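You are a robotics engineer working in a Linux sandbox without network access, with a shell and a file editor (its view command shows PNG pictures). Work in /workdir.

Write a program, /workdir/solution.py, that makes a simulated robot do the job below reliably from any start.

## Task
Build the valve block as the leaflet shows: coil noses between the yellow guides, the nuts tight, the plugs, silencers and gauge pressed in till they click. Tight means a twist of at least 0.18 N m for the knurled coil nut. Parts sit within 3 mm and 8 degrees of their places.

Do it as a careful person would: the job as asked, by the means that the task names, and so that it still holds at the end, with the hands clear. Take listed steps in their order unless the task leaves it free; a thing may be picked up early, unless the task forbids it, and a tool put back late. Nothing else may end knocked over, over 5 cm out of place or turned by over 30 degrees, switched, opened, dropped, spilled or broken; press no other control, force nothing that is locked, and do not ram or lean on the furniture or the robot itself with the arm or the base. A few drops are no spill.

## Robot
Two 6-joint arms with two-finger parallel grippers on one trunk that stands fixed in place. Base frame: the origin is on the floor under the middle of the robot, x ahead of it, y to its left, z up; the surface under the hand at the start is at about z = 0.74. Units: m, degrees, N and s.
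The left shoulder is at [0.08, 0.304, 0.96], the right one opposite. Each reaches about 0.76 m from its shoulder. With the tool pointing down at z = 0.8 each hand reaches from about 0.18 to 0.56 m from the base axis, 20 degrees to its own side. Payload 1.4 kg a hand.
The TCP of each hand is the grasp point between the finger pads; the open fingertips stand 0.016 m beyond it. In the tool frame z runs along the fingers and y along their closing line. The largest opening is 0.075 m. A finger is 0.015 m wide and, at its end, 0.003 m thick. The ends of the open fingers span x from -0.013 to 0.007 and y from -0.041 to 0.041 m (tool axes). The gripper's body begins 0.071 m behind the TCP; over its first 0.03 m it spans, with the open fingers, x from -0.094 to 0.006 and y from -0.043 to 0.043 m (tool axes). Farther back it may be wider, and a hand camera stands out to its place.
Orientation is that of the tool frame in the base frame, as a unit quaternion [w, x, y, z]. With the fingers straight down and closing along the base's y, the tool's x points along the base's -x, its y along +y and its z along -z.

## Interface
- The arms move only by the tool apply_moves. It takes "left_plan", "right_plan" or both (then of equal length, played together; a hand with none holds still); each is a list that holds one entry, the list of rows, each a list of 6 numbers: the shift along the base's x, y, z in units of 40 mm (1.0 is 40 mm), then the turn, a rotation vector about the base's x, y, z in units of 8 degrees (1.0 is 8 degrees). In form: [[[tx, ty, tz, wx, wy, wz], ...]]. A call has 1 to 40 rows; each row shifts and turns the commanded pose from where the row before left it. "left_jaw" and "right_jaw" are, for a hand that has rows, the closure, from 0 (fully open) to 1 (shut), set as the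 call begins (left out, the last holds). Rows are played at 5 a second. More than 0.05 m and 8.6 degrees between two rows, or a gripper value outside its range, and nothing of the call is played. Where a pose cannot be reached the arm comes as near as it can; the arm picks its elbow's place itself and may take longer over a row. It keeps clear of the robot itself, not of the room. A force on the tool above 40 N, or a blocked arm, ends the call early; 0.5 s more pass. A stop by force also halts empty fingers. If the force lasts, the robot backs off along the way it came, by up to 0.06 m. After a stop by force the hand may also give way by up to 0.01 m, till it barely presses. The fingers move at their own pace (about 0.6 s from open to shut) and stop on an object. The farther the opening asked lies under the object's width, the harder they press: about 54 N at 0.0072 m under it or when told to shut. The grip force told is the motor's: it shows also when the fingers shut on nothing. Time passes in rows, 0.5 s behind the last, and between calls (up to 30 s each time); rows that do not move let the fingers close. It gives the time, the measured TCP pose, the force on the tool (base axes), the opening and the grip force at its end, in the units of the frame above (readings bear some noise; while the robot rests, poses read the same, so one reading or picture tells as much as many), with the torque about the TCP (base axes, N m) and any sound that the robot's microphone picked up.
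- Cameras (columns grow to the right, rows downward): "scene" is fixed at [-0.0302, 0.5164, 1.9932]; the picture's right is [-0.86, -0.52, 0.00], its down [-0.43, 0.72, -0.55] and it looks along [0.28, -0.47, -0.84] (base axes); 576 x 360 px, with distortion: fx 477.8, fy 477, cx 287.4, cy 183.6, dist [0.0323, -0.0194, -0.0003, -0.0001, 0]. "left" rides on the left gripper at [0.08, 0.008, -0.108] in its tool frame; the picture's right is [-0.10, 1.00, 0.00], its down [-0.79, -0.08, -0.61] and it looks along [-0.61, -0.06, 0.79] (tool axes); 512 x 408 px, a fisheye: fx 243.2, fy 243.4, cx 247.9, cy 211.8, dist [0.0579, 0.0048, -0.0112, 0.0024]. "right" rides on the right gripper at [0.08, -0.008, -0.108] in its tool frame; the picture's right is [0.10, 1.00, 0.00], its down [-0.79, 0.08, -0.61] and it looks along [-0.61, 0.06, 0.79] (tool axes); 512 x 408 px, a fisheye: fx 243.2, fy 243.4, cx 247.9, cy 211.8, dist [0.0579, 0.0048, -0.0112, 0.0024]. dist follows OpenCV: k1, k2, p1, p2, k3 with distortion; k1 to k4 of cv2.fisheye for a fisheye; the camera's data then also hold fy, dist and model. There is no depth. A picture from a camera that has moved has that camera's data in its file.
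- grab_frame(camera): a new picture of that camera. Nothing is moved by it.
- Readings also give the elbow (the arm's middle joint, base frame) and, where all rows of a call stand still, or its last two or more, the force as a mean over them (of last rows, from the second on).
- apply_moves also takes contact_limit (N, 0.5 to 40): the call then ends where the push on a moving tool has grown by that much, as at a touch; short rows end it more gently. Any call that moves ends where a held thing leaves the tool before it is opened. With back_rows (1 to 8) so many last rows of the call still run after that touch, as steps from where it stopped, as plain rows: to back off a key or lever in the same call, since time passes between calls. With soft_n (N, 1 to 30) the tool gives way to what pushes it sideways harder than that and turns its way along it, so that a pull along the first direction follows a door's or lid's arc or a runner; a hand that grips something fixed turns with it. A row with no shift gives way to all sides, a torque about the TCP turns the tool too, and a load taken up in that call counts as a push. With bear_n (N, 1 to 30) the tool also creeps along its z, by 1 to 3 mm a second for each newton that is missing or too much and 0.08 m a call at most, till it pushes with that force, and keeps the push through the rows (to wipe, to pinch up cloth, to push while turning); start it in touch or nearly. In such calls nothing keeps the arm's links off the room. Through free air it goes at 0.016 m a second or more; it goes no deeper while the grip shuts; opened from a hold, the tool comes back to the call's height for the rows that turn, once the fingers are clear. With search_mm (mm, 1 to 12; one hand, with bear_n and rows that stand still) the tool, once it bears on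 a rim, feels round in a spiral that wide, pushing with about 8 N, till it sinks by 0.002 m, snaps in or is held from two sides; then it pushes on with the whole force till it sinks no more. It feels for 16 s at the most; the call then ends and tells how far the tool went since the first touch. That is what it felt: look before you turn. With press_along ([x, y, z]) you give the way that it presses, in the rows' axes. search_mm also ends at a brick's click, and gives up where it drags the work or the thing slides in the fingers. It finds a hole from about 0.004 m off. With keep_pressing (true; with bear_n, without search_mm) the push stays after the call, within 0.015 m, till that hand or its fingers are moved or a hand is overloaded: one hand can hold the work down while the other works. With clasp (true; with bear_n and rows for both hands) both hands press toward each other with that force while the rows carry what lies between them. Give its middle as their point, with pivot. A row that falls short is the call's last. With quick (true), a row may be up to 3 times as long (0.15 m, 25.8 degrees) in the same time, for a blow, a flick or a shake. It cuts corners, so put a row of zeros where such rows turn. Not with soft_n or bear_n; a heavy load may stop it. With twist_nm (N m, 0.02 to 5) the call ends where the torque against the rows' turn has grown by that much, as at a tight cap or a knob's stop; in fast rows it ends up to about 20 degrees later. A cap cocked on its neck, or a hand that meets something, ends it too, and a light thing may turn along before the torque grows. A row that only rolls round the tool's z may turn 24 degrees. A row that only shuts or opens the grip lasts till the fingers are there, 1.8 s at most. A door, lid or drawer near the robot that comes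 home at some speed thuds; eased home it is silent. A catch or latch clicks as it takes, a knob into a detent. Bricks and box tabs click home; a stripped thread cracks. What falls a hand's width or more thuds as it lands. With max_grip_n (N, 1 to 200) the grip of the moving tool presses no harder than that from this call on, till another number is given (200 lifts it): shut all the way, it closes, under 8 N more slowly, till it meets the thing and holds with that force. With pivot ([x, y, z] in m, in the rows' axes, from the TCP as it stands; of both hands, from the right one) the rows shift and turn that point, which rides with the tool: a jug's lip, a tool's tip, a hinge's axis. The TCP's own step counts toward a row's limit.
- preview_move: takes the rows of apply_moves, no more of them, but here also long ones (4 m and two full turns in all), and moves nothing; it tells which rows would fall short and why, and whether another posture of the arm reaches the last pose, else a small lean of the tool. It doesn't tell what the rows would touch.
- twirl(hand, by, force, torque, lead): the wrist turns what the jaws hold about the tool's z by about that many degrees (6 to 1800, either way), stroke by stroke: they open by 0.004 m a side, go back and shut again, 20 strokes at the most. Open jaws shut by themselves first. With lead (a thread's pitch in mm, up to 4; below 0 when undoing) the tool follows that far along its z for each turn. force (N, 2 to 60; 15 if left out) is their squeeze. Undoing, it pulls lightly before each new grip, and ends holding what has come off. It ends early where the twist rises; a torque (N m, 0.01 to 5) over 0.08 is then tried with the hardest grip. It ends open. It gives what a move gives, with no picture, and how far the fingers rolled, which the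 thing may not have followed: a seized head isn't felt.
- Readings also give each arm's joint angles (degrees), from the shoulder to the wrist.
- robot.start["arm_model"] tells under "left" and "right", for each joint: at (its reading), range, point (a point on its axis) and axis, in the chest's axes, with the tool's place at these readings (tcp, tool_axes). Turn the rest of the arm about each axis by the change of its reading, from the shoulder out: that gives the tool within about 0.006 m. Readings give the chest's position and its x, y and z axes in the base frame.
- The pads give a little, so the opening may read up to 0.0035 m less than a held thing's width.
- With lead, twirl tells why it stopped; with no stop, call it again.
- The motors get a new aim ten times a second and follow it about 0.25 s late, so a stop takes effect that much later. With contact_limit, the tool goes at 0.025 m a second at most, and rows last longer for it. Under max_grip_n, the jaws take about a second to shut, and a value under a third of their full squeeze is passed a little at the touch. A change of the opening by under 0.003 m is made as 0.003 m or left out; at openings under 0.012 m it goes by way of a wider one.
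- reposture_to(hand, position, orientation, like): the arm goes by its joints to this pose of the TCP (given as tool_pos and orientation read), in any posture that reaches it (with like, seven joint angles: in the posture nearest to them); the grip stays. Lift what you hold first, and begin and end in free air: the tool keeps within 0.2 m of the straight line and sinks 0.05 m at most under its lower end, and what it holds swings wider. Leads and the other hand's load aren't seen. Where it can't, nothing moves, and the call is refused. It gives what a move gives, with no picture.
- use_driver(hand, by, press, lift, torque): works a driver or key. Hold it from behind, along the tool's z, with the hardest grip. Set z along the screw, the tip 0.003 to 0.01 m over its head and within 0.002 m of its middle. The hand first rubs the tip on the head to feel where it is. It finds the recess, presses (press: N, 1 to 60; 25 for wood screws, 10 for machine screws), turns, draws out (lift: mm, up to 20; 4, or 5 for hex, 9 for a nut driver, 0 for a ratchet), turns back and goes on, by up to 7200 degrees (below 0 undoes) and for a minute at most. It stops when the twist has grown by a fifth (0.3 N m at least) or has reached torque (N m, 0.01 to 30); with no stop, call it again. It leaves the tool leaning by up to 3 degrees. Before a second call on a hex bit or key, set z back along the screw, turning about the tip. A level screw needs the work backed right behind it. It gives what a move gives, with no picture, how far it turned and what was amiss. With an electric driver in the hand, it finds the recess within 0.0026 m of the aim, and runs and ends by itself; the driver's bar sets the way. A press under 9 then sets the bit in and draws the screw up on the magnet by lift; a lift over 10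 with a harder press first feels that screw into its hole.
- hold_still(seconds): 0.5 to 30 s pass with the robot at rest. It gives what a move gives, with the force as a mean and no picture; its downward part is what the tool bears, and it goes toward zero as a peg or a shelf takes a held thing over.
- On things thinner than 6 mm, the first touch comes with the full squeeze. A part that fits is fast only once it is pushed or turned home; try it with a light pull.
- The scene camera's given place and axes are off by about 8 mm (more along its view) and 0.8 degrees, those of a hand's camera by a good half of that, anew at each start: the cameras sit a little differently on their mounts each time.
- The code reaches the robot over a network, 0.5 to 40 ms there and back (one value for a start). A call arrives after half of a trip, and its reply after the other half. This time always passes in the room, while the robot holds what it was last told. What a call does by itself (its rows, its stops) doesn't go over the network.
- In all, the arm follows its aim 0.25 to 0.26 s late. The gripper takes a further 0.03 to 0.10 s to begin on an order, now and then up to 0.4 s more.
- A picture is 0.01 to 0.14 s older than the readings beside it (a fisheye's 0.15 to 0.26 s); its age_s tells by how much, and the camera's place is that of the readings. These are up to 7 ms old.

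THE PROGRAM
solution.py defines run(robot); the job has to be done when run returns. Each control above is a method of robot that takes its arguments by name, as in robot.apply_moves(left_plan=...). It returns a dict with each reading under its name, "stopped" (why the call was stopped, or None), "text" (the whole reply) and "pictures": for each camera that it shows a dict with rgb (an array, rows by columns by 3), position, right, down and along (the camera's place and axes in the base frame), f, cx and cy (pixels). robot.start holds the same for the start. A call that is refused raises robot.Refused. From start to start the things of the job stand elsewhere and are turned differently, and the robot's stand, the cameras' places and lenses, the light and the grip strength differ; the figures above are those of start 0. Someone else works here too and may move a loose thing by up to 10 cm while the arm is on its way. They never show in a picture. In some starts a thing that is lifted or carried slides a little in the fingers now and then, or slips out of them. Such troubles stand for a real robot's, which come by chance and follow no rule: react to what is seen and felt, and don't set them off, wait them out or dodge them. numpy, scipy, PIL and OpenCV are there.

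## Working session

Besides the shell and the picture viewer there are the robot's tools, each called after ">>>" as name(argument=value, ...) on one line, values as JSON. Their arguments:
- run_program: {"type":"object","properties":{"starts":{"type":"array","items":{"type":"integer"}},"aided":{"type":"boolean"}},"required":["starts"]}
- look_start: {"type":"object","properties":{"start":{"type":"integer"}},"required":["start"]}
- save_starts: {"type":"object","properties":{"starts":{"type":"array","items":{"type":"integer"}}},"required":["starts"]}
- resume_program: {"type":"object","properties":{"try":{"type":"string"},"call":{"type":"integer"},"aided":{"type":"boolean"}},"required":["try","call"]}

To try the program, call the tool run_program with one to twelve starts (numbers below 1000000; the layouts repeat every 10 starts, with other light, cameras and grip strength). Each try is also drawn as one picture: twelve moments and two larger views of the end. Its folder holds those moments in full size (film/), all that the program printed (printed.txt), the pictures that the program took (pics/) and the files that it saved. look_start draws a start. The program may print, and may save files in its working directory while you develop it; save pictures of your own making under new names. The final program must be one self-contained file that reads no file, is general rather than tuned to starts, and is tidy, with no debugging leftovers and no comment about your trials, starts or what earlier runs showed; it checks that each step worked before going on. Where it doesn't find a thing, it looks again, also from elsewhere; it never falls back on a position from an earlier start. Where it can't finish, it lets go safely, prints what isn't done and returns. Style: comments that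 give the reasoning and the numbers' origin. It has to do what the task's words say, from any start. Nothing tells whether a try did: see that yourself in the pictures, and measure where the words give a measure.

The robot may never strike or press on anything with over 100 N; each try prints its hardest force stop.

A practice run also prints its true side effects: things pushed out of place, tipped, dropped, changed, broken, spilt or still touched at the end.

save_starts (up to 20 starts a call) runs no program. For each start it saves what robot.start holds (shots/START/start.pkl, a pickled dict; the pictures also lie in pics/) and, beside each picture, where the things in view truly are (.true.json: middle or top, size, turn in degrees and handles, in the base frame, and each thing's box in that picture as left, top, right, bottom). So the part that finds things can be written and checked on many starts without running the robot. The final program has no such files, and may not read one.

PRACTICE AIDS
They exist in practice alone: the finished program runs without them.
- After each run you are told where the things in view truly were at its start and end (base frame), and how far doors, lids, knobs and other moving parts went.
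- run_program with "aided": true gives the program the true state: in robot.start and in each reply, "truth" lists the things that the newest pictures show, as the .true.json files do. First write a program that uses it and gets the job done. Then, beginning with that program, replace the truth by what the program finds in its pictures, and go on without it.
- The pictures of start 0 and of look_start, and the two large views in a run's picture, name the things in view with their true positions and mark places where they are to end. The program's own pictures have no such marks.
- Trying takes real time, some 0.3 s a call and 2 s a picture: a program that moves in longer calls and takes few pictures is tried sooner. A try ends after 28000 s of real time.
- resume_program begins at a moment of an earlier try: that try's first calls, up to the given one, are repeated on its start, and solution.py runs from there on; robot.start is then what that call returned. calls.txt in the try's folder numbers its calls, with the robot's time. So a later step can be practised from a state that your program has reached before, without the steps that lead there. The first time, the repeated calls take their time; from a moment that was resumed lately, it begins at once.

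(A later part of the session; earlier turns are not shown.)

```bash
cd /workdir; cat src/50_arm.py src/60_world.py
```

```text
# ---------------------------------------------------------------------------
# Moving an arm.  Only plain rows are used: the joints then act as known springs,
# so a force can be set by where the command is put.
# ---------------------------------------------------------------------------

class Trouble(Exception):
    """A step did not come off; the job looks again and plans anew."""


# N mm per rad, from the force read while a hand was led against the bench.
JOINT_STIFFNESS = np.array([80, 80, 80, 10, 10, 10]) * 1000.0


def hand_down(azimuth, tilt):
    """The tool's axes with a level closing line, the fingers tilted from straight down toward an azimuth."""
    return rotation(UP * azimuth) @ rotation((0, -tilt, 0)) @ np.diag([-1.0, 1.0, -1.0])


class Arm:
    def __init__(self, robot, side):
        self.robot, self.side = robot, side
        self.mirror = 1 if side == "right" else -1
        model = robot.start["arm_model"][side]
        self.shoulder = 1000 * (np.array(robot.start["chest position"]) + (*model["point"][0][:2], model["point"][1][2]))
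        self.held, self.grip = None, None      # the part in the fingers, and its pose in the tool frame
        self.gain, self.heard = None, ""
        self._read(robot.start)
        self.first_picture = robot.start["pictures"][side]
        self.calibration = Calibration(self.shoulder, inverse(self.reading) @ View(self.first_picture).pose)
        self.rebase()

    def rebase(self):
        """Rows are steps from the command, which is not told; sending the arm to where it is makes it known."""
        self.command = self.reading
        x, y, z, w = Rotation.from_matrix(self.command[:3, :3]).as_quat()
        self._read(self.robot.reposture_to(hand=self.side, position=list(self.command[:3, 3] / 1000),
                                           orientation=[w, x, y, z], like=self.joint_angles))
        self.adrift = False

    def _read(self, reply):
        w, x, y, z = reply[self.side + "_orientation"]
        self.reading = pose(1000 * np.array(reply[self.side + "_tool_pos"]), Rotation.from_quat([x, y, z, w]).as_matrix())
        self.q = joints_for(self.shoulder, self.reading)
        self.opening = 1000 * reply[self.side + "_width"]
        self.force = np.array(reply[self.side + "_wrist_force"])
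        self.moment = np.array(reply[self.side + "_moment"])
        self.joint_angles = reply[self.side + "_joint angles"]
        self.heard += " ".join(line for line in reply["text"].splitlines() if line.startswith("heard"))
        if self.held:
            self.held.pose = self.tool @ self.grip

    @property
    def tool(self):
        return self.calibration.tool(self.q)

    @property
    def aim(self):
        """The commanded joint angles."""
        return joints_for(self.shoulder, self.command)

    def play(self, path, opening=None, squeeze=None):
        """Command these joint angles, one set to a row; too long a step is split."""
        poses = [self.command]
        for goal in forward(self.shoulder, within_limits(np.array(path)))[0]:
            start, step = poses[-1], difference(goal, poses[-1])
            count = int(max(norm(step[:3]) / 45, norm(step[3:]) / (8 * DEG))) + 1
            poses += [blend(start, goal, (k + 1) / count) for k in range(count)]
        options = {} if opening is None else {self.side + "_jaw": float(np.clip(1 - opening / FULL_OPENING, 0, 1))}
        if squeeze:
            options["max_grip_n"] = squeeze
        for first in range(0, len(poses) - 1, 40):
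            batch = poses[first:first + 41]
            rows = [(difference(b, a) / np.repeat([40, 8 * DEG], 3)).round(7).tolist() for a, b in zip(batch, batch[1:])]
            reply = self.robot.apply_moves(**{self.side + "_plan": [rows]}, **options)
            self.command = batch[-1]
            self._read(reply)
            if reply["stopped"]:
                self.command = self.reading
                raise Trouble(reply["stopped"])

    def set_opening(self, opening, squeeze=None):
        self.play([self.q], opening, squeeze)

    def line(self, *goals, step=10.0):
        """Joint angles along straight lines from the tool's pose through these, `step` mm apart."""
        start, tools = self.tool, []
        for goal in goals:
            way = difference(goal, start)
            count = int(max(norm(way[:3]), 200 * norm(way[3:])) / step) + 1
            tools += [blend(start, goal, (k + 1) / count) for k in range(count)]
            start = goal
        return self.calibration.joints(np.array(tools))

    def glide(self, *goals, step=10.0, opening=None):
        path = self.line(*goals, step=step)
        self.play([*path, path[-1], path[-1]], opening)

    def settle(self, goal, point, across, along, tries=5):
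        """Bring a point of the tool frame within these distances (level, upright) of its goal.

        The joints stick and slip by about a millimetre, so this takes a few goes.
        """
        for _ in range(tries):
            miss = carry(goal, point) - carry(self.tool, point)
            if norm(miss[:2]) < across and abs(miss[2]) < along:
                return
            wanted = self.calibration.joints(goal)
            self.play([wanted + np.clip(self.aim - self.q, -0.8 * DEG, 0.8 * DEG)] * 2)

    def feel_in(self, force, reach):
        """Let the robot feel for the hole under the held part and push it in with this force."""
        down = -UP @ (self.calibration.local @ self.calibration.base)[:3, :3]
        self._read(self.robot.apply_moves(**{self.side + "_plan": [[[0] * 6] * 3]}, bear_n=force, search_mm=reach,
                                          press_along=down.tolist()))
        # The robot takes the push off again, but not exactly.
        self.command, self.adrift = self.reading, True

    def yielding(self, q, point, force):
        """How far beyond q the joints must be commanded to exert this force at a point of the tool frame."""
        tool, points, axes = forward(self.shoulder, q + self.calibration.error[:6])
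        return np.asarray(force) @ jacobian(points, axes, carry(tool, point))[:3] / JOINT_STIFFNESS

    def picture(self):
        return self.robot.grab_frame(camera=self.side)["pictures"][self.side]

    def meet_camera(self, pictures):
        """Learn the camera's colours from a picture of the bench, and its place from the open fingers."""
        self.gain = View(pictures[0]).gain
        self.calibration.mount = find_mount([self.first_picture, *pictures], self.calibration.mount, self.mirror)

    def view(self, picture, q, opening):
        """The picture with its camera where the calibration puts it, and that place's covariance."""
        view = View(picture, self.gain)
        hide_hand(view, self.calibration.mount, opening)
        view.pose, covariance = self.calibration.camera(q)
        return view, covariance
# ---------------------------------------------------------------------------
# What is where.  The manifold is bolted down and ties the two arms' pictures
# together; all else is loose and is fitted anew in every picture.
# ---------------------------------------------------------------------------

STOCK = {"solenoid holder": {"coil": 3, "nut": 3}, "fittings holder": {"plug": 3, "silencer": 2, "gauge": 1}}
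# The y of each kind's row of places on its holder.
ROWS = {"coil": 36.0, "nut": -35.5, "plug": -35.8, "silencer": 30.5, "gauge": 30.5}
# After what turn about its own axis a part looks the same; 0 for a round one.
PERIOD = {"coil": 2 * np.pi, "nut": 0, "plug": np.pi, "silencer": 0, "gauge": 0}
# Rightly placed, a model finds over 0.6 of its edge points; wrongly, under 0.3.
MATCHED = 0.45
LEVEL = spread((4, 4, 0), (0, 0, 2))
MAP_CELL = 10.0
MAP = np.stack(np.meshgrid(np.arange(200, 800, MAP_CELL), np.arange(-900, 901, MAP_CELL), [BENCH_TOP], indexing="ij"), -1)[:, :, 0]


def spins(kind, step=15):
    return np.arange(0, PERIOD[kind] or 1e-3, step * DEG)


def within_work_area(point):
    return MAP[0, 0, 0] < point[0] < MAP[-1, 0, 0]


class World:
    def __init__(self):
        self.manifold, self.leaflet = None, None
        self.holders, self.parts = [], []
        self.bare = np.zeros(MAP.shape[:2], bool)      # where bare bench has been seen

    def scene(self, *without):
        return [b for b in (self.manifold, self.leaflet, *self.holders, *self.parts) if b and b not in without]

    def loose(self, kind=None):
        return [part for part in self.parts if part.state == "loose" and kind in (None, part.name)]

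    def holder_under(self, point):
        for holder in self.holders:
            if (np.abs(carry(inverse(holder.pose), point)[:2]) < holder.shape.half[0, :2]).all():
                return holder
        return None

    def riders(self, holder):
        return [part for part in self.loose() if self.holder_under(part.position) is holder]

    def floor_at(self, point):
        return BENCH_TOP + (10 if self.holder_under(point) else 0)

    def find_manifold(self, view, around, yaws, reach):
        """Its pose as this view has it, with the camera's height and lean put right; or None."""
        shape, camera = SHAPES["manifold"], view.pose
        for _, place in distinct(search(view, [], shape, [around @ upright(0, 0, 0, a) for a in yaws], reach, 6), 30, 0.4, 6):
            finer = search(view, [], shape, [place @ upright(0, 0, 0, a * DEG) for a in (-8, -4, 0, 4, 8)], 24, 3)
            body = Body("manifold", shape, finer[0][1])
            share, count, information = fit(view, [body], {body: FIXED}, spread([15] * 3, [4] * 3), (6, 5, 4, 3, 2, 1.5))
            if share[body] > 0.55 and count[body] > 300:
                return body.pose, information
            view.pose = camera
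        return None

    def anchor(self, arm, view, q):
        """Calibrate an arm from a view of the manifold, which is first searched for."""
        if self.manifold:
            found = self.find_manifold(view, self.manifold.pose, np.array([-10, 0, 10]) * DEG, 100)
        else:
            found = self.find_manifold(view, upright(500, 0, BENCH_TOP), np.arange(0, 360, 10) * DEG, 380)
        if found:
            self.manifold = self.manifold or Body("manifold", SHAPES["manifold"], found[0])
            change = self.manifold.pose @ inverse(found[0])
            view.pose, turn = change @ view.pose, block_diag(change[:3, :3], change[:3, :3])
            arm.calibration.learn(q, view.pose, turn @ found[1] @ turn.T)
        return bool(found)

    def find_leaflet(self, views):
        """The leaflet is white just inside its border and darker just outside."""
        def border(grow):
            half, top = 211 + grow, 302 + grow
            return carry(LEAFLET_ON_STAND, np.vstack([between((0, -half, -grow), np.array((0, half, -grow)), 24)] + [
                between((0, s * half, 0), np.array((0, s * half, top)), 12) for s in (-1, 1)]))

        best = np.array([720.0, self.manifold.position[1], 0.0])
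        for span, grow in (((160, 240, 16 * DEG), 14), ((25, 35, 4 * DEG), 4)):
            trials = best + span * np.stack(np.meshgrid(*(np.linspace(-1, 1, n) for n in (21, 21, 7))), -1).reshape(-1, 3)
            places, score = np.array([upright(x, y, BENCH_TOP, yaw) for x, y, yaw in trials]), 0
            for view in views:
                inner, outer = (view.project(border(g) @ np.swapaxes(places[:, :3, :3], 1, 2) + places[:, None, :3, 3])
                                for g in (-grow, grow))
                step = np.log((view.sample(inner, view.rgb)[..., 0] + 15) / (view.sample(outer, view.rgb)[..., 0] + 15))
                white = view.sample(inner, view.rgb)[..., 0] > 135
                score = score + (np.clip(step, -0.3, 0.5) * (white & view.sees(inner) & view.sees(outer))).sum(1)
            best = trials[score.argmax()]
        if score.max() > 10:
            self.leaflet = Body("leaflet", SHAPES["leaflet"], upright(*best[:2], BENCH_TOP, best[2]) @ LEAFLET_ON_STAND)

    def map_bench(self, view):
        pixels = view.project(MAP)
        tone = tones(view.sample(pixels, view.rgb))
        self.bare |= view.sees(pixels) & (likeness(tone, 1) > 3 * commonness(tone))

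    def bench_sides(self):
        """The y of the bench's right and left ends, as far as they were seen; a wall may stand there."""
        y = MAP[0, self.bare.sum(0) >= 12, 1]
        return (y.min(), y.max()) if len(y) else (-450.0, 450.0)

    def best_fit(self, view, body, matches, covariance):
        """Put the body at the match whose edges fit best; False, and it stays, if none does."""
        scene, best = self.scene(body) + [body], (0, body.pose)
        for score, place in matches:
            body.pose = place
            share, count, _ = fit(view, scene, {body: covariance(body)}, None, (4, 3, 2, 1.5))
            if share[body] > MATCHED and count[body] >= 20:
                best = max(best, (score * share[body], body.pose), key=lambda entry: entry[0])
        body.pose = best[1]
        return best[0] > 0

    def find_holder(self, view, holder, around, yaws, reach):
        matches = search(view, self.scene(holder, *self.parts), holder.shape,
                         [around @ upright(0, 0, 0, a) for a in yaws], reach, 4)
        # A holder in full view scores over 20000; so does the grey rail along the bench's back.
        matches = [(score, place) for score, place in matches if score > 6000 and within_work_area(place[:3, 3])]
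        return self.best_fit(view, holder, distinct(matches, 20, 0.3, 3), lambda body: spread((15, 15, 3), (1, 1, 5)))

    def find_holders(self, view):
        while len(self.holders) < len(STOCK):
            holder = Body("holder", SHAPES["holder"], np.eye(4))
            if not self.find_holder(view, holder, upright(500, view.pose[1, 3], BENCH_TOP), np.arange(0, 180, 7.5) * DEG, 380):
                break
            holder.pose = upright(*holder.position[:2], BENCH_TOP, yaw_of(holder.pose))
            self.holders.append(holder)

    def standing(self, part):
        """How a part that stands or lies may differ from its pose: it may lean on a peg or a rim."""
        return spread((4, 4, 0.5), (1.5, 1.5, 8), part.pose[:3, :3].T)

    def find_part(self, view, part, around, reach):
        """Search for a part within `reach` of a place; what is known to be there cannot be it."""
        scene, matches = self.scene(part), []
        # The view of a tall thing changes with its place, so the area is searched in tiles.
        tiles = np.arange(-int(reach / 80 + 0.49), int(reach / 80 + 0.49) + 1) * 80
        for x, y in itertools.product(around[0] + tiles, around[1] + tiles):
            middle = np.array([x, y, self.floor_at((x, y, BENCH_TOP))])
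            cell = max(1.2, norm(middle - view.pose[:3, 3]) / 240)
            places = [upright(*middle, spin) for spin in spins(part.name)]
            matches += search(view, scene, part.shape, places, min(reach, 44), cell, 2)
        matches = [(score, self.grounded(view, part, place)) for score, place in sorted(matches, key=lambda m: -m[0])[:60]
                   if score > 0.5 * part.shape.radius * part.shape.height]
        matches = [m for m in matches if all(norm(m[1][:2, 3] - other.position[:2]) > 12 for other in self.loose() if other is not part)]
        return self.best_fit(view, part, distinct(matches, 6, 0.6, 4), self.standing)

    def grounded(self, view, part, place):
        """The pose, slid along the line of sight onto what is under it."""
        sight = carry(place, UP * part.shape.height / 2) - view.pose[:3, 3]
        return shifted(place, sight * (self.floor_at(place[:3, 3]) - place[2, 3]) / sight[2])

    def take_stock(self, view, holder):
        """Find the parts that are missing on and round a holder."""
        for kinds in STOCK.values() if holder.name == "holder" else [STOCK[holder.name]]:
            for kind, count in kinds.items():
                while sum(part.name == kind for part in self.parts) < count:
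                    part = Body(kind, SHAPES[kind], holder.pose)
                    if not self.find_part(view, part, holder.position, 110):
                        break
                    self.parts.append(part)

    def name_holder(self, holder):
        """Tell from the parts on a holder which one it is and which way round it stands."""
        on_it = self.riders(holder)
        if len(on_it) >= 3:
            holder.name = max(STOCK, key=lambda name: sum(part.name in STOCK[name] for part in on_it))
            holder.shape = SHAPES[holder.name]
            if sum(carry(inverse(holder.pose), part.position)[1] * ROWS[part.name] for part in on_it) < 0:
                holder.pose = holder.pose @ upright(0, 0, 0, np.pi)

    def in_view(self, view, body):
        return view.sees(view.project(carry(body.pose, body.shape.corners))).any()

    def move_holder(self, holder, place):
        """Move a holder, and with it the parts on it."""
        for part in self.riders(holder):
            part.pose = place @ inverse(holder.pose) @ part.pose
        holder.pose = place

    def track(self, arm, view, covariance):
        """Fit the camera to the manifold and the holders; False if it shows none of them."""
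        camera = view.pose
        for holder in self.holders:
            if self.in_view(view, holder):
                shift = best_shift(view, self.scene(), [holder, *self.riders(holder)], 16)
                self.move_holder(holder, shifted(holder.pose, shift))
        free = {holder: LEVEL for holder in self.holders if self.in_view(view, holder)} | {self.manifold: FIXED}
        for attempt in range(3):
            view.pose, start = camera, {body: body.pose for body in free}
            share, count, information = fit(view, self.scene(), free, covariance, (7, 5, 3, 2, 1.5))
            lost = [body for body in free if share[body] < MATCHED and count[body] > 0]
            fitted = {body: body.pose for body in free}
            for body in free:
                body.pose = start[body]
            if not lost:
                for holder in set(free) - {self.manifold}:
                    self.move_holder(holder, fitted[holder])
                arm.calibration.learn(arm.q, view.pose, information)
                return sum(count.values()) > 25
            view.pose = camera
            for body in lost:
                if body is self.manifold:
                    if not attempt and count[body] > 300 and self.anchor(arm, view, arm.q):
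                        camera = view.pose
                    else:
                        del free[body]
                elif not attempt and count[body] > 25 and self.find_holder(view, body, body.pose, np.arange(-40, 41, 8) * DEG, 130):
                    found, body.pose = body.pose, start[body]
                    self.move_holder(body, upright(*found[:2, 3], BENCH_TOP, yaw_of(found)))
                else:
                    del free[body]
            if not free:
                break
        return False

    def check_parts(self, view):
        """Fit the loose parts in view, and search for those that are not where they were."""
        near = [part for part in self.loose() if self.in_view(view, part) and norm(part.position - view.pose[:3, 3]) < 330]
        if not near:
            return []
        before = {part: part.pose for part in near}
        share, count, _ = fit(view, self.scene(), {part: self.standing(part) for part in near}, None, (5, 3, 2, 1.5))
        seen = [part for part in near if share[part] > MATCHED + 0.1 and count[part] >= 20]
        for part in near:
            if part not in seen:
                part.pose = before[part]
                if count[part] >= 35 and self.find_part(view, part, part.position, 110):
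                    seen.append(part)
        return seen

    def check_grip(self, arm, view, fresh):
        """See how the held part lies between the pads; False if it does not show there.

        It can only slide in their plane and turn about the closing line.  One picture tells
        little along the line of sight, so a `fresh` grip keeps the height that the part had
        where it stood, and an older one is kept unless the part has clearly slid.
        """
        part, tool = arm.held, arm.tool
        axes = part.pose[:3, :3].T @ np.c_[np.cross(tool[:3, 1], UP), tool[:3, 1], UP]
        start, scene, best = part.pose, self.scene(), (0, part.pose)
        for across, down in ((0, 0), (0, 4), (4, 0), (-4, 0), (0, -4), (0, 8), (5, 5), (-5, 5), (0, 12)):
            part.pose = shifted(start, across * np.cross(tool[:3, 1], UP) - down * UP)
            looseness = spread((2, 0.7, 0.3 if fresh and not (across or down) else 2), (0.7, 2, 1.5), axes)
            share, _, _ = fit(view, scene, {part: looseness}, None, (4, 3, 2, 1.5))
            best = max(best, (share[part], part.pose), key=lambda entry: entry[0])
            if best[0] > 0.6:
                break
        corners = [view.project(carry(place, part.shape.corners)) for place in (start, best[1])]
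        if best[0] > MATCHED and (fresh or norm(corners[0] - corners[1]).max() > 1.5):
            arm.grip = inverse(tool) @ best[1]
        part.pose = tool @ arm.grip
        return bool(best[0] > MATCHED)

    def look(self, arm, fresh=False):
        """Take a picture and bring the world up to date; gives the view and the parts seen in it."""
        view, covariance = arm.view(arm.picture(), arm.q, arm.opening)
        self.track(arm, view, covariance)
        if not arm.held:
            return view, self.check_parts(view)
        arm.held.pose = arm.tool @ arm.grip
        return view, [arm.held] * self.check_grip(arm, view, fresh)
```

```bash
cd /workdir; cat src/70_plan.py src/80_job.py
```

```text
# ---------------------------------------------------------------------------
# Choosing grips and ways.  With the fingers straight down an arm reaches only
# about 500 mm, so far places need a tilted hand, and where no one grip suits
# both ends a part is set down on the bench in between and taken anew.
# ---------------------------------------------------------------------------

# The grip point's height on the part and its distance beyond the TCP; then, for each side
# from which the part can be taken: the azimuth, the width there and the y of its middle.
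HOLDS = {
    "coil": (19, 6, [(0, 42.5, -6.45), (90, 24, 0), (180, 42.5, -6.45), (270, 24, 0)]),
    "nut": (11, 9, [(0, 25.6, 0)]),
    "plug": (22.5, 7, [(0, 15.4, 0), (90, 21, 0)]),
    "silencer": (34, 3, [(0, 15.6, 0)]),
    "gauge": (33, 6, [(0, 39.4, 0)]),
}
TILTS = np.arange(-30, 62, 5) * DEG
# At this tilt an upright push passes through the soft wrist joints and does not bend them.
BEST_TILT = 13 * DEG
GAP = 11.0          # by how much the fingers open wider than a part
ROBOT_FRONT = 185.0     # the trunk's plate ends here


class Grip:
    """A way to hold a part: `tool` is the hand's pose in the part's frame."""

    def __init__(self, kind, azimuth, width, middle, tilt):
        height, depth, _ = HOLDS[kind]
        axes = hand_down(azimuth * DEG, tilt)
        self.tool, self.width, self.tilt = pose(np.array([0, middle, height]) - depth * axes[:, 2], axes), width, tilt


GRIPS = {kind: [Grip(kind, *side, tilt) for side in HOLDS[kind][2] for tilt in TILTS] for kind in HOLDS}


def alike(kind, place):
    """The poses that cannot be told from this one."""
    return np.array([place @ upright(0, 0, 0, a) for a in np.arange(0, 2 * np.pi - 1e-6, PERIOD[kind] or 10 * DEG)])


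@functools.lru_cache(None)
def hand_balls(opening, mirror):
    """Balls (x, y, z, radius) that stand for the hand in the tool frame."""
    waist, heel, tip, back = np.array([-28, 2, -12]), np.array([-74, 3, -62]), TIP * (1, 0, 1), np.array([-5.5, 2.5, 15])
    blade = np.vstack([between(TIP, KNEE, 5), between(KNEE, HIP, 4)[1:], between(tip, KNEE * (1, 0, 1), 3),
                       between(back, waist, 5), between(waist, heel, 5)[1:], [(1, 3, 15.5), (-2, 5, 0), (-8, 6, -12),
                                                                              (-14, 11, -32), (-30, 12, -50)]])
    balls = [np.c_[on_finger(blade, opening, finger), np.zeros(len(blade))] for finger in (1, -1)]
    side = max(31, opening / 2 + 13)
    balls += [[(x, y, -75, 13) for x in (-82, -56, -30, -3) for y in (-side, 0, side)],
              [(86, -8 * mirror, -116, 24), (40, 0, -118, 12), (-44, 0, -125, 42), (-44, 0, -166, 48)]]
    return np.vstack(balls)


def room(world, arm, tools, opening, without=(), load=None):
    """The least gap between the hand at each pose and what is known; `load` adds the balls of a held part."""
    balls = hand_balls(round(opening), arm.mirror)
    if load is not None:
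        balls = np.vstack([balls, load])
    points = balls[:, :3] @ np.swapaxes(tools[:, :3, :3], 1, 2) + tools[:, None, :3, 3]
    right, left = world.bench_sides()
    gaps = np.minimum.reduce([points[..., 2] - BENCH_TOP, points[..., 1] - right - 25, left + 60 - points[..., 1],
                              np.maximum(points[..., 0] - ROBOT_FRONT, points[..., 2] - 900)])
    for body in world.scene(*without):
        local = carry(inverse(body.pose), points)
        outside = np.maximum(body.shape.corners[0] - local, local - body.shape.corners[-1]).max(-1)
        near = outside < balls[:, 3] + 25
        # The leaflet's place is known less well than the others'.
        gaps[near] = np.minimum(gaps[near], body.shape.clearance(local[near]) - 8 * (body is world.leaflet))
    return (gaps - balls[:, 3]).min(1)


def slack(arm, tools):
    """How far the joints stay from their limits at these poses."""
    q = arm.calibration.joints(tools)
    return np.minimum(q - JOINT_LOW, JOINT_HIGH - q).min(-1)


def awkwardness(world, arm, tools, width, without, height):
    """A cost for coming straight down to each pose from this height; infinite where the hand cannot."""
    column = tools[:, None] + np.multiply.outer(np.linspace(0, height, 3), pose(UP) - np.eye(4))
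    margin, cost = slack(arm, column).min(1), np.full(len(tools), np.inf)
    able = margin > 2 * DEG
    if able.any():
        gap = room(world, arm, column[able].reshape(-1, 4, 4), width + GAP, without).reshape(able.sum(), -1).min(1)
        gap = np.minimum(gap, room(world, arm, tools[able], width, without))
        cost[able] = np.where(gap > 1, 6 / np.clip(gap, 1, 12) + 6 * DEG / np.minimum(margin[able], 20 * DEG), np.inf)
    return cost


def grip_costs(world, arm, part, places, grips, height=28):
    """The awkwardness of each grip (columns) with the part at each of these places (rows)."""
    return np.stack([awkwardness(world, arm, places @ grip.tool, grip.width, [part], height)
                     for grip in grips], 1)


def free_spots(world, arms, count=5):
    """Places on the bare bench, well away from all things and its edges, that both arms reach best."""
    roomy = cv2.erode(world.bare.astype(np.uint8), np.ones((9, 9)), borderValue=0) > 0
    spots = MAP[roomy & (MAP[..., 0] >= ROBOT_FRONT + 95)]
    gap = np.min([body.shape.clearance(carry(inverse(body.pose), spots)) for body in world.scene()], axis=0)
    cost = np.max([norm(spots[:, :2] - arm.shoulder[:2]) for arm in arms], axis=0) - 2 * np.minimum(gap, 90)
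    best = sorted(((-c, pose(spot)) for c, spot in zip(cost[gap > 45], spots[gap > 45])), key=lambda entry: -entry[0])
    return [place for _, place in distinct(best, 110, 1, count)]


def plan_leg(world, arms, part, seat, seat_costs):
    """The next carry of a part toward its seat: (cost, arm, grip, the part's pose, where it goes).

    `seat_costs` gives, for each arm, the awkwardness of each grip at the seat.
    """
    grips, starts = GRIPS[part.name], alike(part.name, part.pose)
    taking = {arm: grip_costs(world, arm, part, starts, grips) for arm in arms}
    pressing = np.array([((grip.tilt - BEST_TILT) / (22 * DEG)) ** 2 for grip in grips])
    putting = {arm: seat_costs[arm] + pressing for arm in arms}
    options = [(arm, putting[arm], seat) for arm in arms]
    if min((taking[arm].min(0) + putting[arm]).min() for arm in arms) > 6:
        for spot in free_spots(world, arms):
            places = alike("nut", spot)
            there = {arm: grip_costs(world, arm, part, places, grips) for arm in arms}
            onward = np.min([(there[arm] + putting[arm]).min(1) for arm in arms], axis=0)
            onward = np.tile(onward.reshape(len(starts), -1).min(0), len(starts))
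            # A second carry takes time and is one more chance for a slip; a silencer stands on a thin stem.
            extra = 5 if part.name == "silencer" else 2.5
            options += [(arm, there[arm][k] + onward[k] + extra, place) for arm in arms for k, place in enumerate(places)]
    arm, rest, goal = min(options, key=lambda option: (taking[option[0]].min(0) + option[1]).min())
    start, grip = np.unravel_index((taking[arm] + rest).argmin(), taking[arm].shape)
    return (taking[arm] + rest).min(), arm, grips[grip], starts[start], goal


def load_balls(arm):
    if not arm.held:
        return None
    shape = arm.held.shape
    middles = np.vstack([shape.middle - shape.half * UP, shape.middle + shape.half * UP])
    ring = np.array([(1, 1, 0), (1, -1, 0), (-1, 1, 0), (-1, -1, 0)]) * 0.85
    points = (middles[:, None] + ring * np.tile(shape.half, (2, 1))[:, None]).reshape(-1, 3)
    return np.c_[carry(arm.grip, points), np.zeros(len(points))]


def joint_line(a, b):
    """From a to b in steps that move the tool by about 25 mm."""
    return between(a, b, int(np.abs((b - a) / (3, 3, 4, 5, 6, 8)).max() / DEG) + 2)[1:]


def way(world, arm, goal, opening):
    """Joint angles that lead to the goal: up, across and down, no higher than needed."""
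    def raised(tool, rise):
        return within_limits(arm.calibration.joints(shifted(tool, UP * rise)))

    def gaps(path):
        return room(world, arm, arm.calibration.tool(path), opening, [arm.held], load_balls(arm))

    start, best = arm.tool, (-np.inf, None)
    for up, down in sorted(itertools.product((0, 25, 50, 90, 140, 200), repeat=2), key=sum):
        first = [raised(start, rise) for rise in np.linspace(0, up, int(up / 20) + 2)[1:]] if up else [arm.q]
        last = [raised(goal, rise) for rise in np.linspace(down, 0, int(down / 20) + 2)] if down else [raised(goal, 0)]
        middle = joint_line(first[-1], last[0])
        # Moving fast, the arm trails and sags by up to 15 mm; on a short way it keeps closer.
        spare = gaps(middle).min() - min(18, 0.3 * norm(goal[:3, 3] - start[:3, 3]))
        if spare > best[0]:
            best = (spare, np.vstack([first, middle, last[1:] + last[-1:] * 2]))
        if spare > 0:
            break
    if best[0] < -12:
        raise Trouble("no free way")
    return best[1]


def viewpoint(world, arm, point, distance, side=0.0):
    """A hand pose that shows the point above the fingers, as steeply as the arm can, from about that side."""
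    toward = np.arctan2(*(point - arm.shoulder)[1::-1])
    choices = np.array(list(itertools.product(np.arange(-75, 76, 15), np.arange(-5, 60, 5), (1, 1.2, 1.5, 2, 2.6))))
    axes = np.array([hand_down(toward + turn * DEG, tilt * DEG) for turn, tilt, _ in choices])
    # This direction of the tool frame lies midway between the fingertips and the picture's top.
    sight = np.array([-0.3, 0, 0.954]) * distance * choices[:, 2:] + arm.calibration.mount[:3, 3]
    tools = np.array([pose(point - r @ s, r) for r, s in zip(axes, sight)])
    cost = np.abs(choices[:, 0] - side) / 20 + np.abs(choices[:, 1] - 5) / 15 + 5 * (choices[:, 2] - 1)
    able = slack(arm, tools) > 3 * DEG
    able[able] = room(world, arm, tools[able], FULL_OPENING, [arm.held], load_balls(arm)) > 22
    if not able.any():
        raise Trouble("no place to look from")
    return tools[able][cost[able].argmin()]
# ---------------------------------------------------------------------------
# The job.
# ---------------------------------------------------------------------------

# The leaflet's steps: each part's pose when it is home, in the manifold's frame.
SEATS = ([("coil", upright(x, STEM_Y, 62.7)) for x in VALVES] + [("nut", upright(x, STEM_Y, 92.2)) for x in VALVES]
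         + [("plug", upright(x, SOCKET_Y, 41)) for x in VALVES] + [("silencer", upright(*p, 31.8)) for p in EXHAUSTS]
         + [("gauge", upright(*GAUGE_PORT, 30))])
# How far each kind travels from the first touch to home.
TRAVEL = {"coil": 38.7, "nut": 9.2, "plug": 7, "silencer": 14.4, "gauge": 17}
PUSH = {"coil": 8, "nut": 6, "plug": 28, "silencer": 28, "gauge": 28}
FOOT = np.zeros(3)


class Job:
    def __init__(self, robot):
        self.world = World()
        self.arms = [Arm(robot, side) for side in ("left", "right")]
        self.working = None

    # ----- getting about

    def park(self, arm):
        """Fold the arm to its own side, clear of a wall at the bench's end."""
        right, left = self.world.bench_sides()
        out = np.clip((-right if arm.mirror > 0 else left) - 170, 300, 520) - abs(arm.shoulder[1])
        azimuth = -arm.mirror * np.arcsin(out / 270)
        place = arm.shoulder + (270 * np.cos(azimuth), 270 * np.sin(azimuth), 30)
        arm.play(way(self.world, arm, pose(place, hand_down(azimuth, 15 * DEG)), arm.opening))

    def go(self, arm, goal, opening=None):
        for other in self.arms:
            if other is not arm and self.working is not arm and self.working in (None, other):
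                self.park(other)
        self.working = arm
        arm.play(way(self.world, arm, goal, max(opening or 0, arm.opening)), opening)

    def nearest_arm(self, point):
        return min(self.arms, key=lambda arm: norm(point - arm.shoulder) - 60 * (arm is self.working))

    def look_at(self, point, distance, side=0.0):
        arm = self.nearest_arm(point)
        self.go(arm, viewpoint(self.world, arm, point, distance, side), FULL_OPENING)
        return self.world.look(arm)

    # ----- finding things

    def survey(self):
        """Look over the bench from high up; nothing is known yet, so the hands stay 250 mm above it."""
        world = self.world

        def move(arm, x, y, tilt):
            goal = joints_for(arm.shoulder, pose((x, -arm.mirror * y, 1005), hand_down(arm.mirror * (300 - y) / 1200, tilt * DEG)))
            arm.play([*joint_line(arm.q, goal), goal], FULL_OPENING)

        shots = {arm: [] for arm in self.arms}
        for arm in self.arms:
            move(arm, 400, 300, 10)
            shots[arm].append((arm.picture(), arm.q))
        views = []
        for stop in ((420, 70, 15), (340, 130, 5), (500, 160, 28), (380, -20, 25)):
            for arm in self.arms:
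                if arm.calibration.sightings and len(world.holders) == len(STOCK) and len(arm.calibration.sightings) > 0:
                    continue
                move(arm, *stop)
                shots[arm].append((arm.picture(), arm.q))
                move(arm, 400, 300, 10)
                if arm.gain is None:
                    arm.meet_camera([picture for picture, _ in shots[arm]])
                for picture, q in shots[arm][::-1]:
                    view, _ = arm.view(picture, q, FULL_OPENING)
                    if world.anchor(arm, view, q) or arm.calibration.sightings:
                        world.map_bench(view)
                        views.append(view)
                shots[arm] = []
            if views:
                world.find_leaflet(views)
            for view in views:
                world.find_holders(view)
        if not all(arm.calibration.sightings for arm in self.arms):
            raise Trouble("the manifold is not to be seen")

    def take_stock(self):
        world = self.world
        for holder in world.holders:
            for side in (0, 45, -45):
                view, _ = self.look_at(holder.position + UP * 20, 230, side)
                world.take_stock(view, holder)
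                world.name_holder(holder)
                if holder.name in STOCK and all(len(world.loose(kind)) == count for kind, count in STOCK[holder.name].items()):
                    break

    # ----- taking and carrying

    def take(self, arm, part, grip, place):
        hand, planned = inverse(part.pose) @ place @ grip.tool, place @ grip.tool
        self.go(arm, shifted(part.pose @ hand, UP * 45), grip.width + GAP)
        for rise in (16, 0):
            if part not in self.world.look(arm)[1]:
                raise Trouble(f"the {part.name} is not where it was")
            goal = part.pose @ hand
            if norm(difference(goal, planned)[:3]) > 12 or norm(difference(goal, planned)[3:]) > 12 * DEG or slack(arm, goal) < 0:
                raise Trouble(f"the {part.name} was moved")
            arm.glide(shifted(goal, UP * rise), step=6)
        arm.settle(goal, FOOT, 1.2, 1.2)
        arm.set_opening(0, 40)
        arm.held, arm.grip, part.state = part, inverse(arm.tool) @ part.pose, "held"
        if not -3.5 < arm.opening - grip.width < 1.5:
            raise Trouble(f"the fingers missed the {part.name}")
        arm.glide(shifted(arm.tool, UP * 26), step=5)
        self.world.look(arm, fresh=True)

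    def let_go(self, arm, state):
        part = arm.held
        arm.set_opening(arm.opening + GAP + 1)
        arm.held, part.state = None, state
        self.withdraw(arm)

    def withdraw(self, arm):
        arm.glide(shifted(arm.tool, UP * 35), step=8)
        if arm.adrift:
            arm.rebase()

    def carry_to(self, arm, place, rise):
        """Bring the held part over the place, turned whichever way round suits the arm; gives that pose."""
        part = arm.held
        places = alike(part.name, place)
        cost = awkwardness(self.world, arm, places @ inverse(arm.grip), arm.opening + 1, [part], rise)
        place = places[cost.argmin()]
        self.go(arm, shifted(place, UP * rise) @ inverse(arm.grip))
        self.world.look(arm)
        return place

    def set_down(self, arm, place):
        place = self.carry_to(arm, place, 20)
        arm.glide(shifted(place, -5 * UP) @ inverse(arm.grip), step=4)
        self.let_go(arm, "loose")

    def fetch(self, kind, seat):
        """Get a part of this kind into a hand that can bring it to the seat; gives that arm."""
        world = self.world
        costs = {arm: grip_costs(world, arm, world.loose(kind)[0], alike(kind, seat), GRIPS[kind], TRAVEL[kind] + 10).min(0)
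                 for arm in self.arms}
        for _ in range(4):
            part, (cost, arm, grip, place, goal) = min(((part, plan_leg(world, self.arms, part, seat, costs))
                                                        for part in world.loose(kind)), key=lambda plan: plan[1][0])
            if np.isinf(cost):
                raise Trouble(f"no grip brings a {kind} to its place")
            self.take(arm, part, grip, place)
            if goal is seat:
                return arm
            self.set_down(arm, goal)
        raise Trouble("too many carries")

    # ----- fitting

    def insert(self, arm, seat):
        """Set the held part on its stem or in its port and push it as far as it goes; gives how high it stays."""
        part = arm.held
        touch = TRAVEL[part.name]
        seat = self.carry_to(arm, seat, touch + 12)

        def above(rise):
            return shifted(seat, UP * rise) @ inverse(arm.grip)

        arm.glide(above(touch + 3), step=3)
        self.world.look(arm)
        arm.settle(above(touch + 2.5), arm.grip[:3, 3], 0.8, 2)
        arm.feel_in(PUSH[part.name], 4)
        self.world.look(arm)
        return carry(inverse(seat), part.position)[2]

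    def strokes(self, nut):
        """The arm, and its hand's poses, for the longest clockwise stroke round a nut."""
        best = (-np.inf, None, None)
        for arm, grip in itertools.product(self.arms, GRIPS["nut"]):
            tools = alike("nut", pose(nut.position))[::-1] @ grip.tool
            able = np.isfinite(awkwardness(self.world, arm, tools, grip.width, [nut], 8))
            for first in np.flatnonzero(able & ~np.roll(able, 1)):
                count = np.roll(able, -first).argmin()
                merit = count * np.cos(grip.tilt) * (1.3 if arm is self.working else 1)
                best = max(best, (merit, arm, np.roll(tools, -first, 0)[:count]), key=lambda entry: entry[0])
        return best[1:]
```

```bash
cd /workdir; cat dev/log.py dev/x3.py dev/x4.py dev/x5.py dev/lg.sh dev/sv.py dev/build.py dev/ed.py dev/lib.py
```

```text
import pickle,time,traceback
np.set_printoptions(precision=2,suppress=True,linewidth=200)
WALL={}; T0=time.time(); LOGF=open('log.txt','w'); SNAPS=[]; CTX=dict(n=0,t=0,truth=None,seat=None)
def L(*a): print(f"[{CTX['n']} {CTX['t']:.0f}]",*a,file=LOGF,flush=True)
class Spy:
    def __init__(s,r): s._r=r; s.start=r.start; s.Refused=r.Refused
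    def __getattr__(s,k):
        f=getattr(s._r,k)
        def g(**kw):
            CTX['n']+=1; t0=time.time(); r=f(**kw); WALL[k]=WALL.get(k,np.zeros(2))+(1,time.time()-t0); CTX['t']=r.get('t',CTX['t']); CTX['last']=r
            if k=='grab_frame': CTX['truth']=r.get('truth')
            odd=[l for l in r['text'].split('\n') if not l.startswith(('t:','left_','right_','chest','left joints','right joints'))]
            if odd and k!='grab_frame': L('   TEXT',k,' | '.join(odd)[:300])
            return r
        return g
def wrap_method(cls,name,after=None):
    f=getattr(cls,name)
    def g(s,*a,**k):
        if not after: L(name,*[getattr(x,'side',None) or getattr(x,'name',None) or (x if isinstance(x,(str,int,float)) else x[:3,3] if getattr(x,'shape',0)==(4,4) else f'w{x.width} tilt{x.tilt/DEG:.0f}' if isinstance(x,Grip) else '') for x in a])
        r=f(s,*a,**k)
        if after: after(s,r,*a)
        return r
    setattr(cls,name,g)
D6=np.array([1,1,1,1/DEG,1/DEG,1/DEG])
def rel(arm):
    if arm.held and CTX['seat'] is not None:
        x=inverse(CTX['seat'])@arm.held.pose; return f"foot {x[:3,3]} lean {x[:2,2]/DEG} yaw {wrap(yaw_of(x),PERIOD[arm.held.name] or 7)/DEG:.1f}"
    return f'tool {arm.tool[:3,3]}'
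def after_play(s,r,path,*a): L('  play',s.side[0],len(path),rel(s),'F',s.force,'lag',(s.aim-s.q)/DEG,'w',round(s.opening,1))
def after_look(w,r,arm,*a):
    v,seen=r
    SNAPS.append(dict(n=CTX['n'],grip=arm.grip if arm.held else None,side=arm.side,rgb=cv2.imencode('.png',np.clip(v.rgb,0,255).astype(np.uint8))[1],lens=(v.focal,v.centre,v.dist),cam=v.pose,free=np.packbits(v.free),q=arm.q,opening=arm.opening,bodies=[(b.name,b.pose,b.state) for b in w.scene()],truth=CTX['truth'],mount=arm.calibration.mount,tool=arm.tool))
    L('  look',[p.name[:2] for p in seen],rel(arm),'local',as_six(inverse(arm.tool)@inverse(arm.calibration.local)@arm.tool)*D6,'grip' if arm.held else '',as_six(arm.grip)*D6 if arm.held else '')
wrap_method(Arm,'play',after_play); wrap_method(World,'look',after_look)
for n,f in list(vars(Job).items()):
    if callable(f) and n not in('__init__','nearest_arm','go'): wrap_method(Job,n)
def dump(job=None):
    L('WALL',round(time.time()-T0),WALL,'cpu',time.process_time())
    pickle.dump(SNAPS,open('snaps.pkl','wb'))
def insert(job,arm,seat):
    part=arm.held; D=TRAVEL[part.name]; W=job.world
    seat=job.carry_to(arm,seat,D+12); CTX['seat']=seat
    def above(rise,off=(0,0)): return shifted(seat,np.r_[off,rise])@inverse(arm.grip)
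    foot=lambda: arm.grip[:3,3]
    arm.glide(above(D+3),step=3); W.look(arm); arm.settle(above(D+3),foot(),0.5,1.2); W.look(arm)
    for k in range(10):
        off=np.zeros(2) if k<2 else 1.0*np.array([np.cos(k*2.4),np.sin(k*2.4)])
        arm.settle(above(D+2.5,off),foot(),0.5,1.2)
        lag=arm.aim-arm.q; lag[1:4]=0
        arm.play([arm.calibration.joints(above(D-z,off))+lag for z in(-1,1,3,5,7,8,8)])
        z=(inverse(seat)@part.pose)[2,3]
        if z<D-2.5: break
        arm.glide(above(D+4))
    else: L('NOT IN'); raise Trouble('not in')
    L('IN after',k)
    W.look(arm)
    here=part.pose; z=(inverse(seat)@part.pose)[2,3]
    if z>10: arm.glide(shifted(here,-UP*(z-3))@inverse(arm.grip),step=4)
    for F in dict(coil=(2,4,6),nut=(2,4)).get(part.name,(3,6,9,12,15,18,21,24,27)):
        q=arm.calibration.joints(shifted(arm.tool,-UP*1.5)); arm.play([q+arm.yielding(q,foot(),-UP*F)]*3)
    W.look(arm)
    if part.name=='nut':
        c=part.position; T=arm.tool
        for a in range(5):
            arm.play([*[ (q:=arm.calibration.joints(turned(T,-UP*(a*12+b)*DEG,c)))+arm.yielding(q,foot(),-UP*3) for b in(6,12,12)]])
    job.let_go(arm,'home'); W.look(arm); CTX['seat']=None
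    share,count,_=fit(W.look(arm)[0],W.scene(),{part:spread((1,1,3),(1,1,3))}); L('FINAL',part.name,as_six(inverse(seat)@part.pose)*D6,share[part])
def run(robot):
    job=Job(Spy(robot))
    try:
        job.survey(); job.take_stock(); L('stock',[(p.name,p.position) for p in job.world.scene()])
        for kind,seat in [SEATS[i] for i in(0,3,6,9,11)]:
            seat=job.world.manifold.pose@seat
            insert(job,job.fetch(kind,seat),seat)
    except Exception: L(traceback.format_exc()); print(traceback.format_exc()[-300:])
    dump()
def insert(job,arm,seat,mode):
    part=arm.held; D=TRAVEL[part.name]; W=job.world
    seat=job.carry_to(arm,seat,D+12); CTX['seat']=seat
    def above(rise,off=(0,0)): return shifted(seat,np.r_[off,rise])@inverse(arm.grip)
    foot=lambda: arm.grip[:3,3]
    arm.glide(above(D+3),step=3); W.look(arm); arm.settle(above(D+3),foot(),0.4,1.5); arm.play([arm.q]); W.look(arm)
    arm.settle(above(D+2.5),foot(),0.4,1.5)
    lag=arm.aim-arm.q; lag[1:4]=0
    arm.play([arm.calibration.joints(above(D-z))+lag for z in((-1,1,3,5,7,8,8) if mode==0 else (-1,0,1,2,2))]); W.look(arm)
    if mode==0:
        for F in (6,9,12,15,18,21,24,27):
            q=arm.calibration.joints(shifted(arm.tool,-UP*1.5)); arm.play([q+arm.yielding(q,foot(),-UP*F)]*3)
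            if F%2==0: W.look(arm)
    else:
        arm._read(arm.robot.apply_moves(**{arm.side+'_plan':[[[0]*6]*3]},bear_n=25,search_mm=3,press_along=[0,0,-1])); L('searched',rel(arm),arm.force)
        W.look(arm); arm._read(arm.robot.hold_still(seconds=0.5)); L('held',rel(arm),arm.force); arm.command=arm.reading
    job.let_go(arm,'home'); CTX['seat']=None
    if mode:
        x,y,z,w=Rotation.from_matrix(arm.reading[:3,:3]).as_quat(); arm.command=arm.reading
        arm._read(arm.robot.reposture_to(hand=arm.side,position=list(arm.command[:3,3]/1000),orientation=[w,x,y,z]))
    share,count,_=fit(W.look(arm)[0],W.scene(),{part:spread((1,1,3),(1,1,3))}); L('FINAL',part.name,as_six(inverse(seat)@part.pose)*D6,share[part])
def run(robot):
    job=Job(Spy(robot))
    try:
        job.survey(); job.take_stock(); L('stock',[p.name[:2] for p in job.world.scene()])
        for i,mode in((6,0),(7,1),(9,0),(10,1),(11,0)):
            kind,seat=SEATS[i]; seat=job.world.manifold.pose@seat
            insert(job,job.fetch(kind,seat),seat,mode)
    except Exception: L(traceback.format_exc()); print(traceback.format_exc()[-300:])
    dump()
def screw(job,arm,seat):
    W=job.world; nut=arm.held
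    # first stroke while still holding
    T=arm.tool; c=seat[:3,3]; tools=np.array([turned(T,-UP*a*DEG,c) for a in range(8,160,8)]); ok=np.isfinite(awkwardness(W,arm,tools,25.6,[nut],8)); n=np.r_[ok,False].argmin(); L('first stroke',n*8)
    if n:
        q=arm.calibration.joints(tools[:n]); arm.play([x+arm.yielding(x,FOOT,-3*UP) for x in q]); L('M',arm.moment); W.look(arm); arm.play([arm.q]*2)
    job.let_go(arm,'home'); nut.pose=pose(np.r_[c[:2],nut.position[2]])
    arm,tools=job.strokes(nut); L('stroke',arm.side,len(tools)*10-10,np.degrees(np.arccos(-tools[0][2,2])))
    job.go(arm,shifted(tools[0],UP*25),25.6+GAP); W.look(arm); arm.glide(tools[0],step=6); z0=nut.position[2]; total=0
    for k in range(40):
        q=arm.calibration.joints(np.array([shifted(t,UP*(nut.position[2]-z0)) for t in tools]))
        arm.play([arm.aim,*q[1:],q[-1]],0,15); total+=len(tools)*10-10
        M=arm.moment[2]+np.cross(arm.tool[:3,3]-c,arm.force)[2]/1000; L('total',total,'M',arm.moment,round(M,2))
        if M>0.2 or (arm.aim-arm.q)[5]>1.3*DEG:
            for sq in(15,25,40,54):
                arm.play([arm.q],25.6+GAP); arm.play(q[::-1][:4]); arm.play([arm.aim],0,sq)
                for x in between(q[-4],q[-1],9)[1:]:
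                    arm.play([x,x]); L('   sq',sq,'M',arm.moment,round(arm.moment[2]+np.cross(arm.tool[:3,3]-c,arm.force)[2]/1000,2))
            arm.play([arm.q],25.6+GAP); break
        arm.play([arm.aim,*q[::-1][1:],q[0]],25.6+GAP)
        if k%2==0:
            fit(W.look(arm)[0],W.scene(),{nut:spread((.2,.2,3),(.5,.5,0))}); L('nut z',nut.position[2]-c[2])
    job.withdraw(arm)
def run(robot):
    job=Job(Spy(robot))
    try:
        job.survey(); job.take_stock(); L('stock',[p.name[:2] for p in job.world.scene()])
        for i in(6,9,11,1,4):
            kind,seat=SEATS[i]; seat=job.world.manifold.pose@seat; W=job.world
            arm=job.fetch(kind,seat); CTX['seat']=seat; part=arm.held; L('HEIGHT',job.insert(arm,seat))
            if kind=='nut': screw(job,arm,seat)
            else: job.let_go(arm,'home')
            CTX['seat']=None
            share,count,_=fit(W.look(job.working)[0],W.scene(),{part:spread((1,1,3),(1,1,3))}); L('FINAL',part.name,as_six(inverse(seat)@part.pose)*D6,share[part])
    except Exception: L(traceback.format_exc()); print(traceback.format_exc()[-200:])
    dump()
#!/bin/bash
# lg.sh run from to [width]
awk -v a=$2 -v b=$3 '{n=substr($1,2)+0; if ($1 ~ /^\[/ && n>=a && n<=b) print}' /workdir/runs/$1/log.txt | sed -E 's/ +/ /g; s/\[ /[/g; s/ \]/]/g' | cut -c1-${4:-170}
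from lib import *
import sys
def load(run): return pickle.load(open(f'/workdir/runs/{run}/snaps.pkl','rb'))
def toview(e):
    v=View.__new__(View); v.focal,v.centre,v.dist=e['lens']; v.pose=e['cam']; v.rgb=cv2.imdecode(e['rgb'],1).astype(np.float32); v.image=v.rgb@OPPONENT.T.astype(np.float32)
    v.free=np.unpackbits(e['free']).reshape(v.rgb.shape[:2])>0; return v
def tobodies(e):
    out=[]
    for n,p,s in e['bodies']: b=Body(n,SHAPES[n],p); b.state=s; out.append(b)
    return out
def toworld(e):
    W=World(); B=tobodies(e); W.manifold=B[0]; W.leaflet=([b for b in B if b.name=='leaflet']+[None])[0]; W.holders=[b for b in B if 'holder' in b.name]; W.parts=[b for b in B if b.name in HOLDS]; return W
if __name__=='__main__':
    # sv.py run cols scale [crop=x0,y0,x1,y1] [raw] calls...
    S=load(sys.argv[1]); cols=int(sys.argv[2]); k=int(sys.argv[3]); crop=None; ims=[]; raw=False
    for a in sys.argv[4:]:
        if a.startswith('crop='): crop=list(map(int,a[5:].split(','))); continue
        if a=='raw': raw=not raw; continue
        e=min(S,key=lambda e:abs(e['n']-int(a))); B=tobodies(e)
        im=draw(toview(e),[] if raw else B,B,k=k,crop=crop).copy(); cv2.putText(im,str(e['n']),(4,16),0,0.6,(0,255,255),2); ims.append(im)
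    mont(ims,cols,'/workdir/dev/m.png')
import sys,glob
src=''.join(open(f).read().rstrip()+'\n\n\n' for f in sorted(glob.glob('/workdir/src/*.py')))
extra=''.join(open('/workdir/dev/'+f).read()+'\n' for f in sys.argv[1:])
open('/workdir/solution.py','w').write((src+extra).rstrip()+'\n'); compile(src+extra,'s','exec'); print(len((src+extra).split('\n')),'lines')
def sub(p,*pairs):
    p='/workdir/'+p; s=open(p).read()
    for a,b in pairs:
        assert s.count(a)==1,(p,a,s.count(a)); s=s.replace(a,b)
    open(p,'w').write(s)
import sys,glob,pickle,time,os
sys.path.insert(0,'/workdir/dev')
for f in sorted(glob.glob('/workdir/src/*.py')): exec(compile(open(f).read(),f,'exec'))
from mont import mont
np.set_printoptions(precision=2,suppress=True,linewidth=200)
def draw(view,bodies,scene=None,k=2,crop=None):
    im=cv2.resize(np.clip(view.rgb,0,255).astype(np.uint8)[:,:,::-1],None,fx=k,fy=k,interpolation=cv2.INTER_CUBIC).copy()
    for b in bodies:
        l,a,st,_=visible_edges(view,b,scene or bodies)
        for p,s in zip(view.project(carry(b.pose,l)),st):
            q=(p+.5)*k-.5; cv2.circle(im,(int(q[0]*16),int(q[1]*16)),12,(0,0,255) if norm(s)>0 else (0,255,0),-1,cv2.LINE_AA,4)
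    if crop: im=im[crop[1]*k:crop[3]*k,crop[0]*k:crop[2]*k]
    return im
def snaps(run): return [e for e in pickle.load(open(f'/workdir/runs/{run}/out.pkl','rb')) if e['kind']=='snap']
def read(r,side):
    q=r[side+'_orientation']; return pose(1000*np.array(r[side+'_tool_pos']),Rotation.from_quat([*q[1:],q[0]]).as_matrix())
SH=dict(left=np.array([60,300,960.]),right=np.array([60,-300,960.]))
D6=np.array([1,1,1,1/DEG,1/DEG,1/DEG])
NM={'fittings holder':'fittings holder','solenoid holder':'solenoid holder','indicator plug':'plug','silencer':'silencer','pressure gauge':'gauge','solenoid coil':'coil','knurled coil nut':'nut','valve manifold':'manifold'}
def truth_bodies(things):
    out=[];seen=set()
    for t in things:
        k=(t['name'],tuple(t['centre']))
        if k in seen or t['name'] not in NM: continue
        seen.add(k); n=NM[t['name']]; p=upright(t['centre'][0]*1e3,t['centre'][1]*1e3,740 if 'holder' in n or n=='manifold' else 750,t['yaw']*DEG)
        if n=='coil': p=p@pose((0,6,0))
        out.append(Body(n,SHAPES[n],p))
    return out
```

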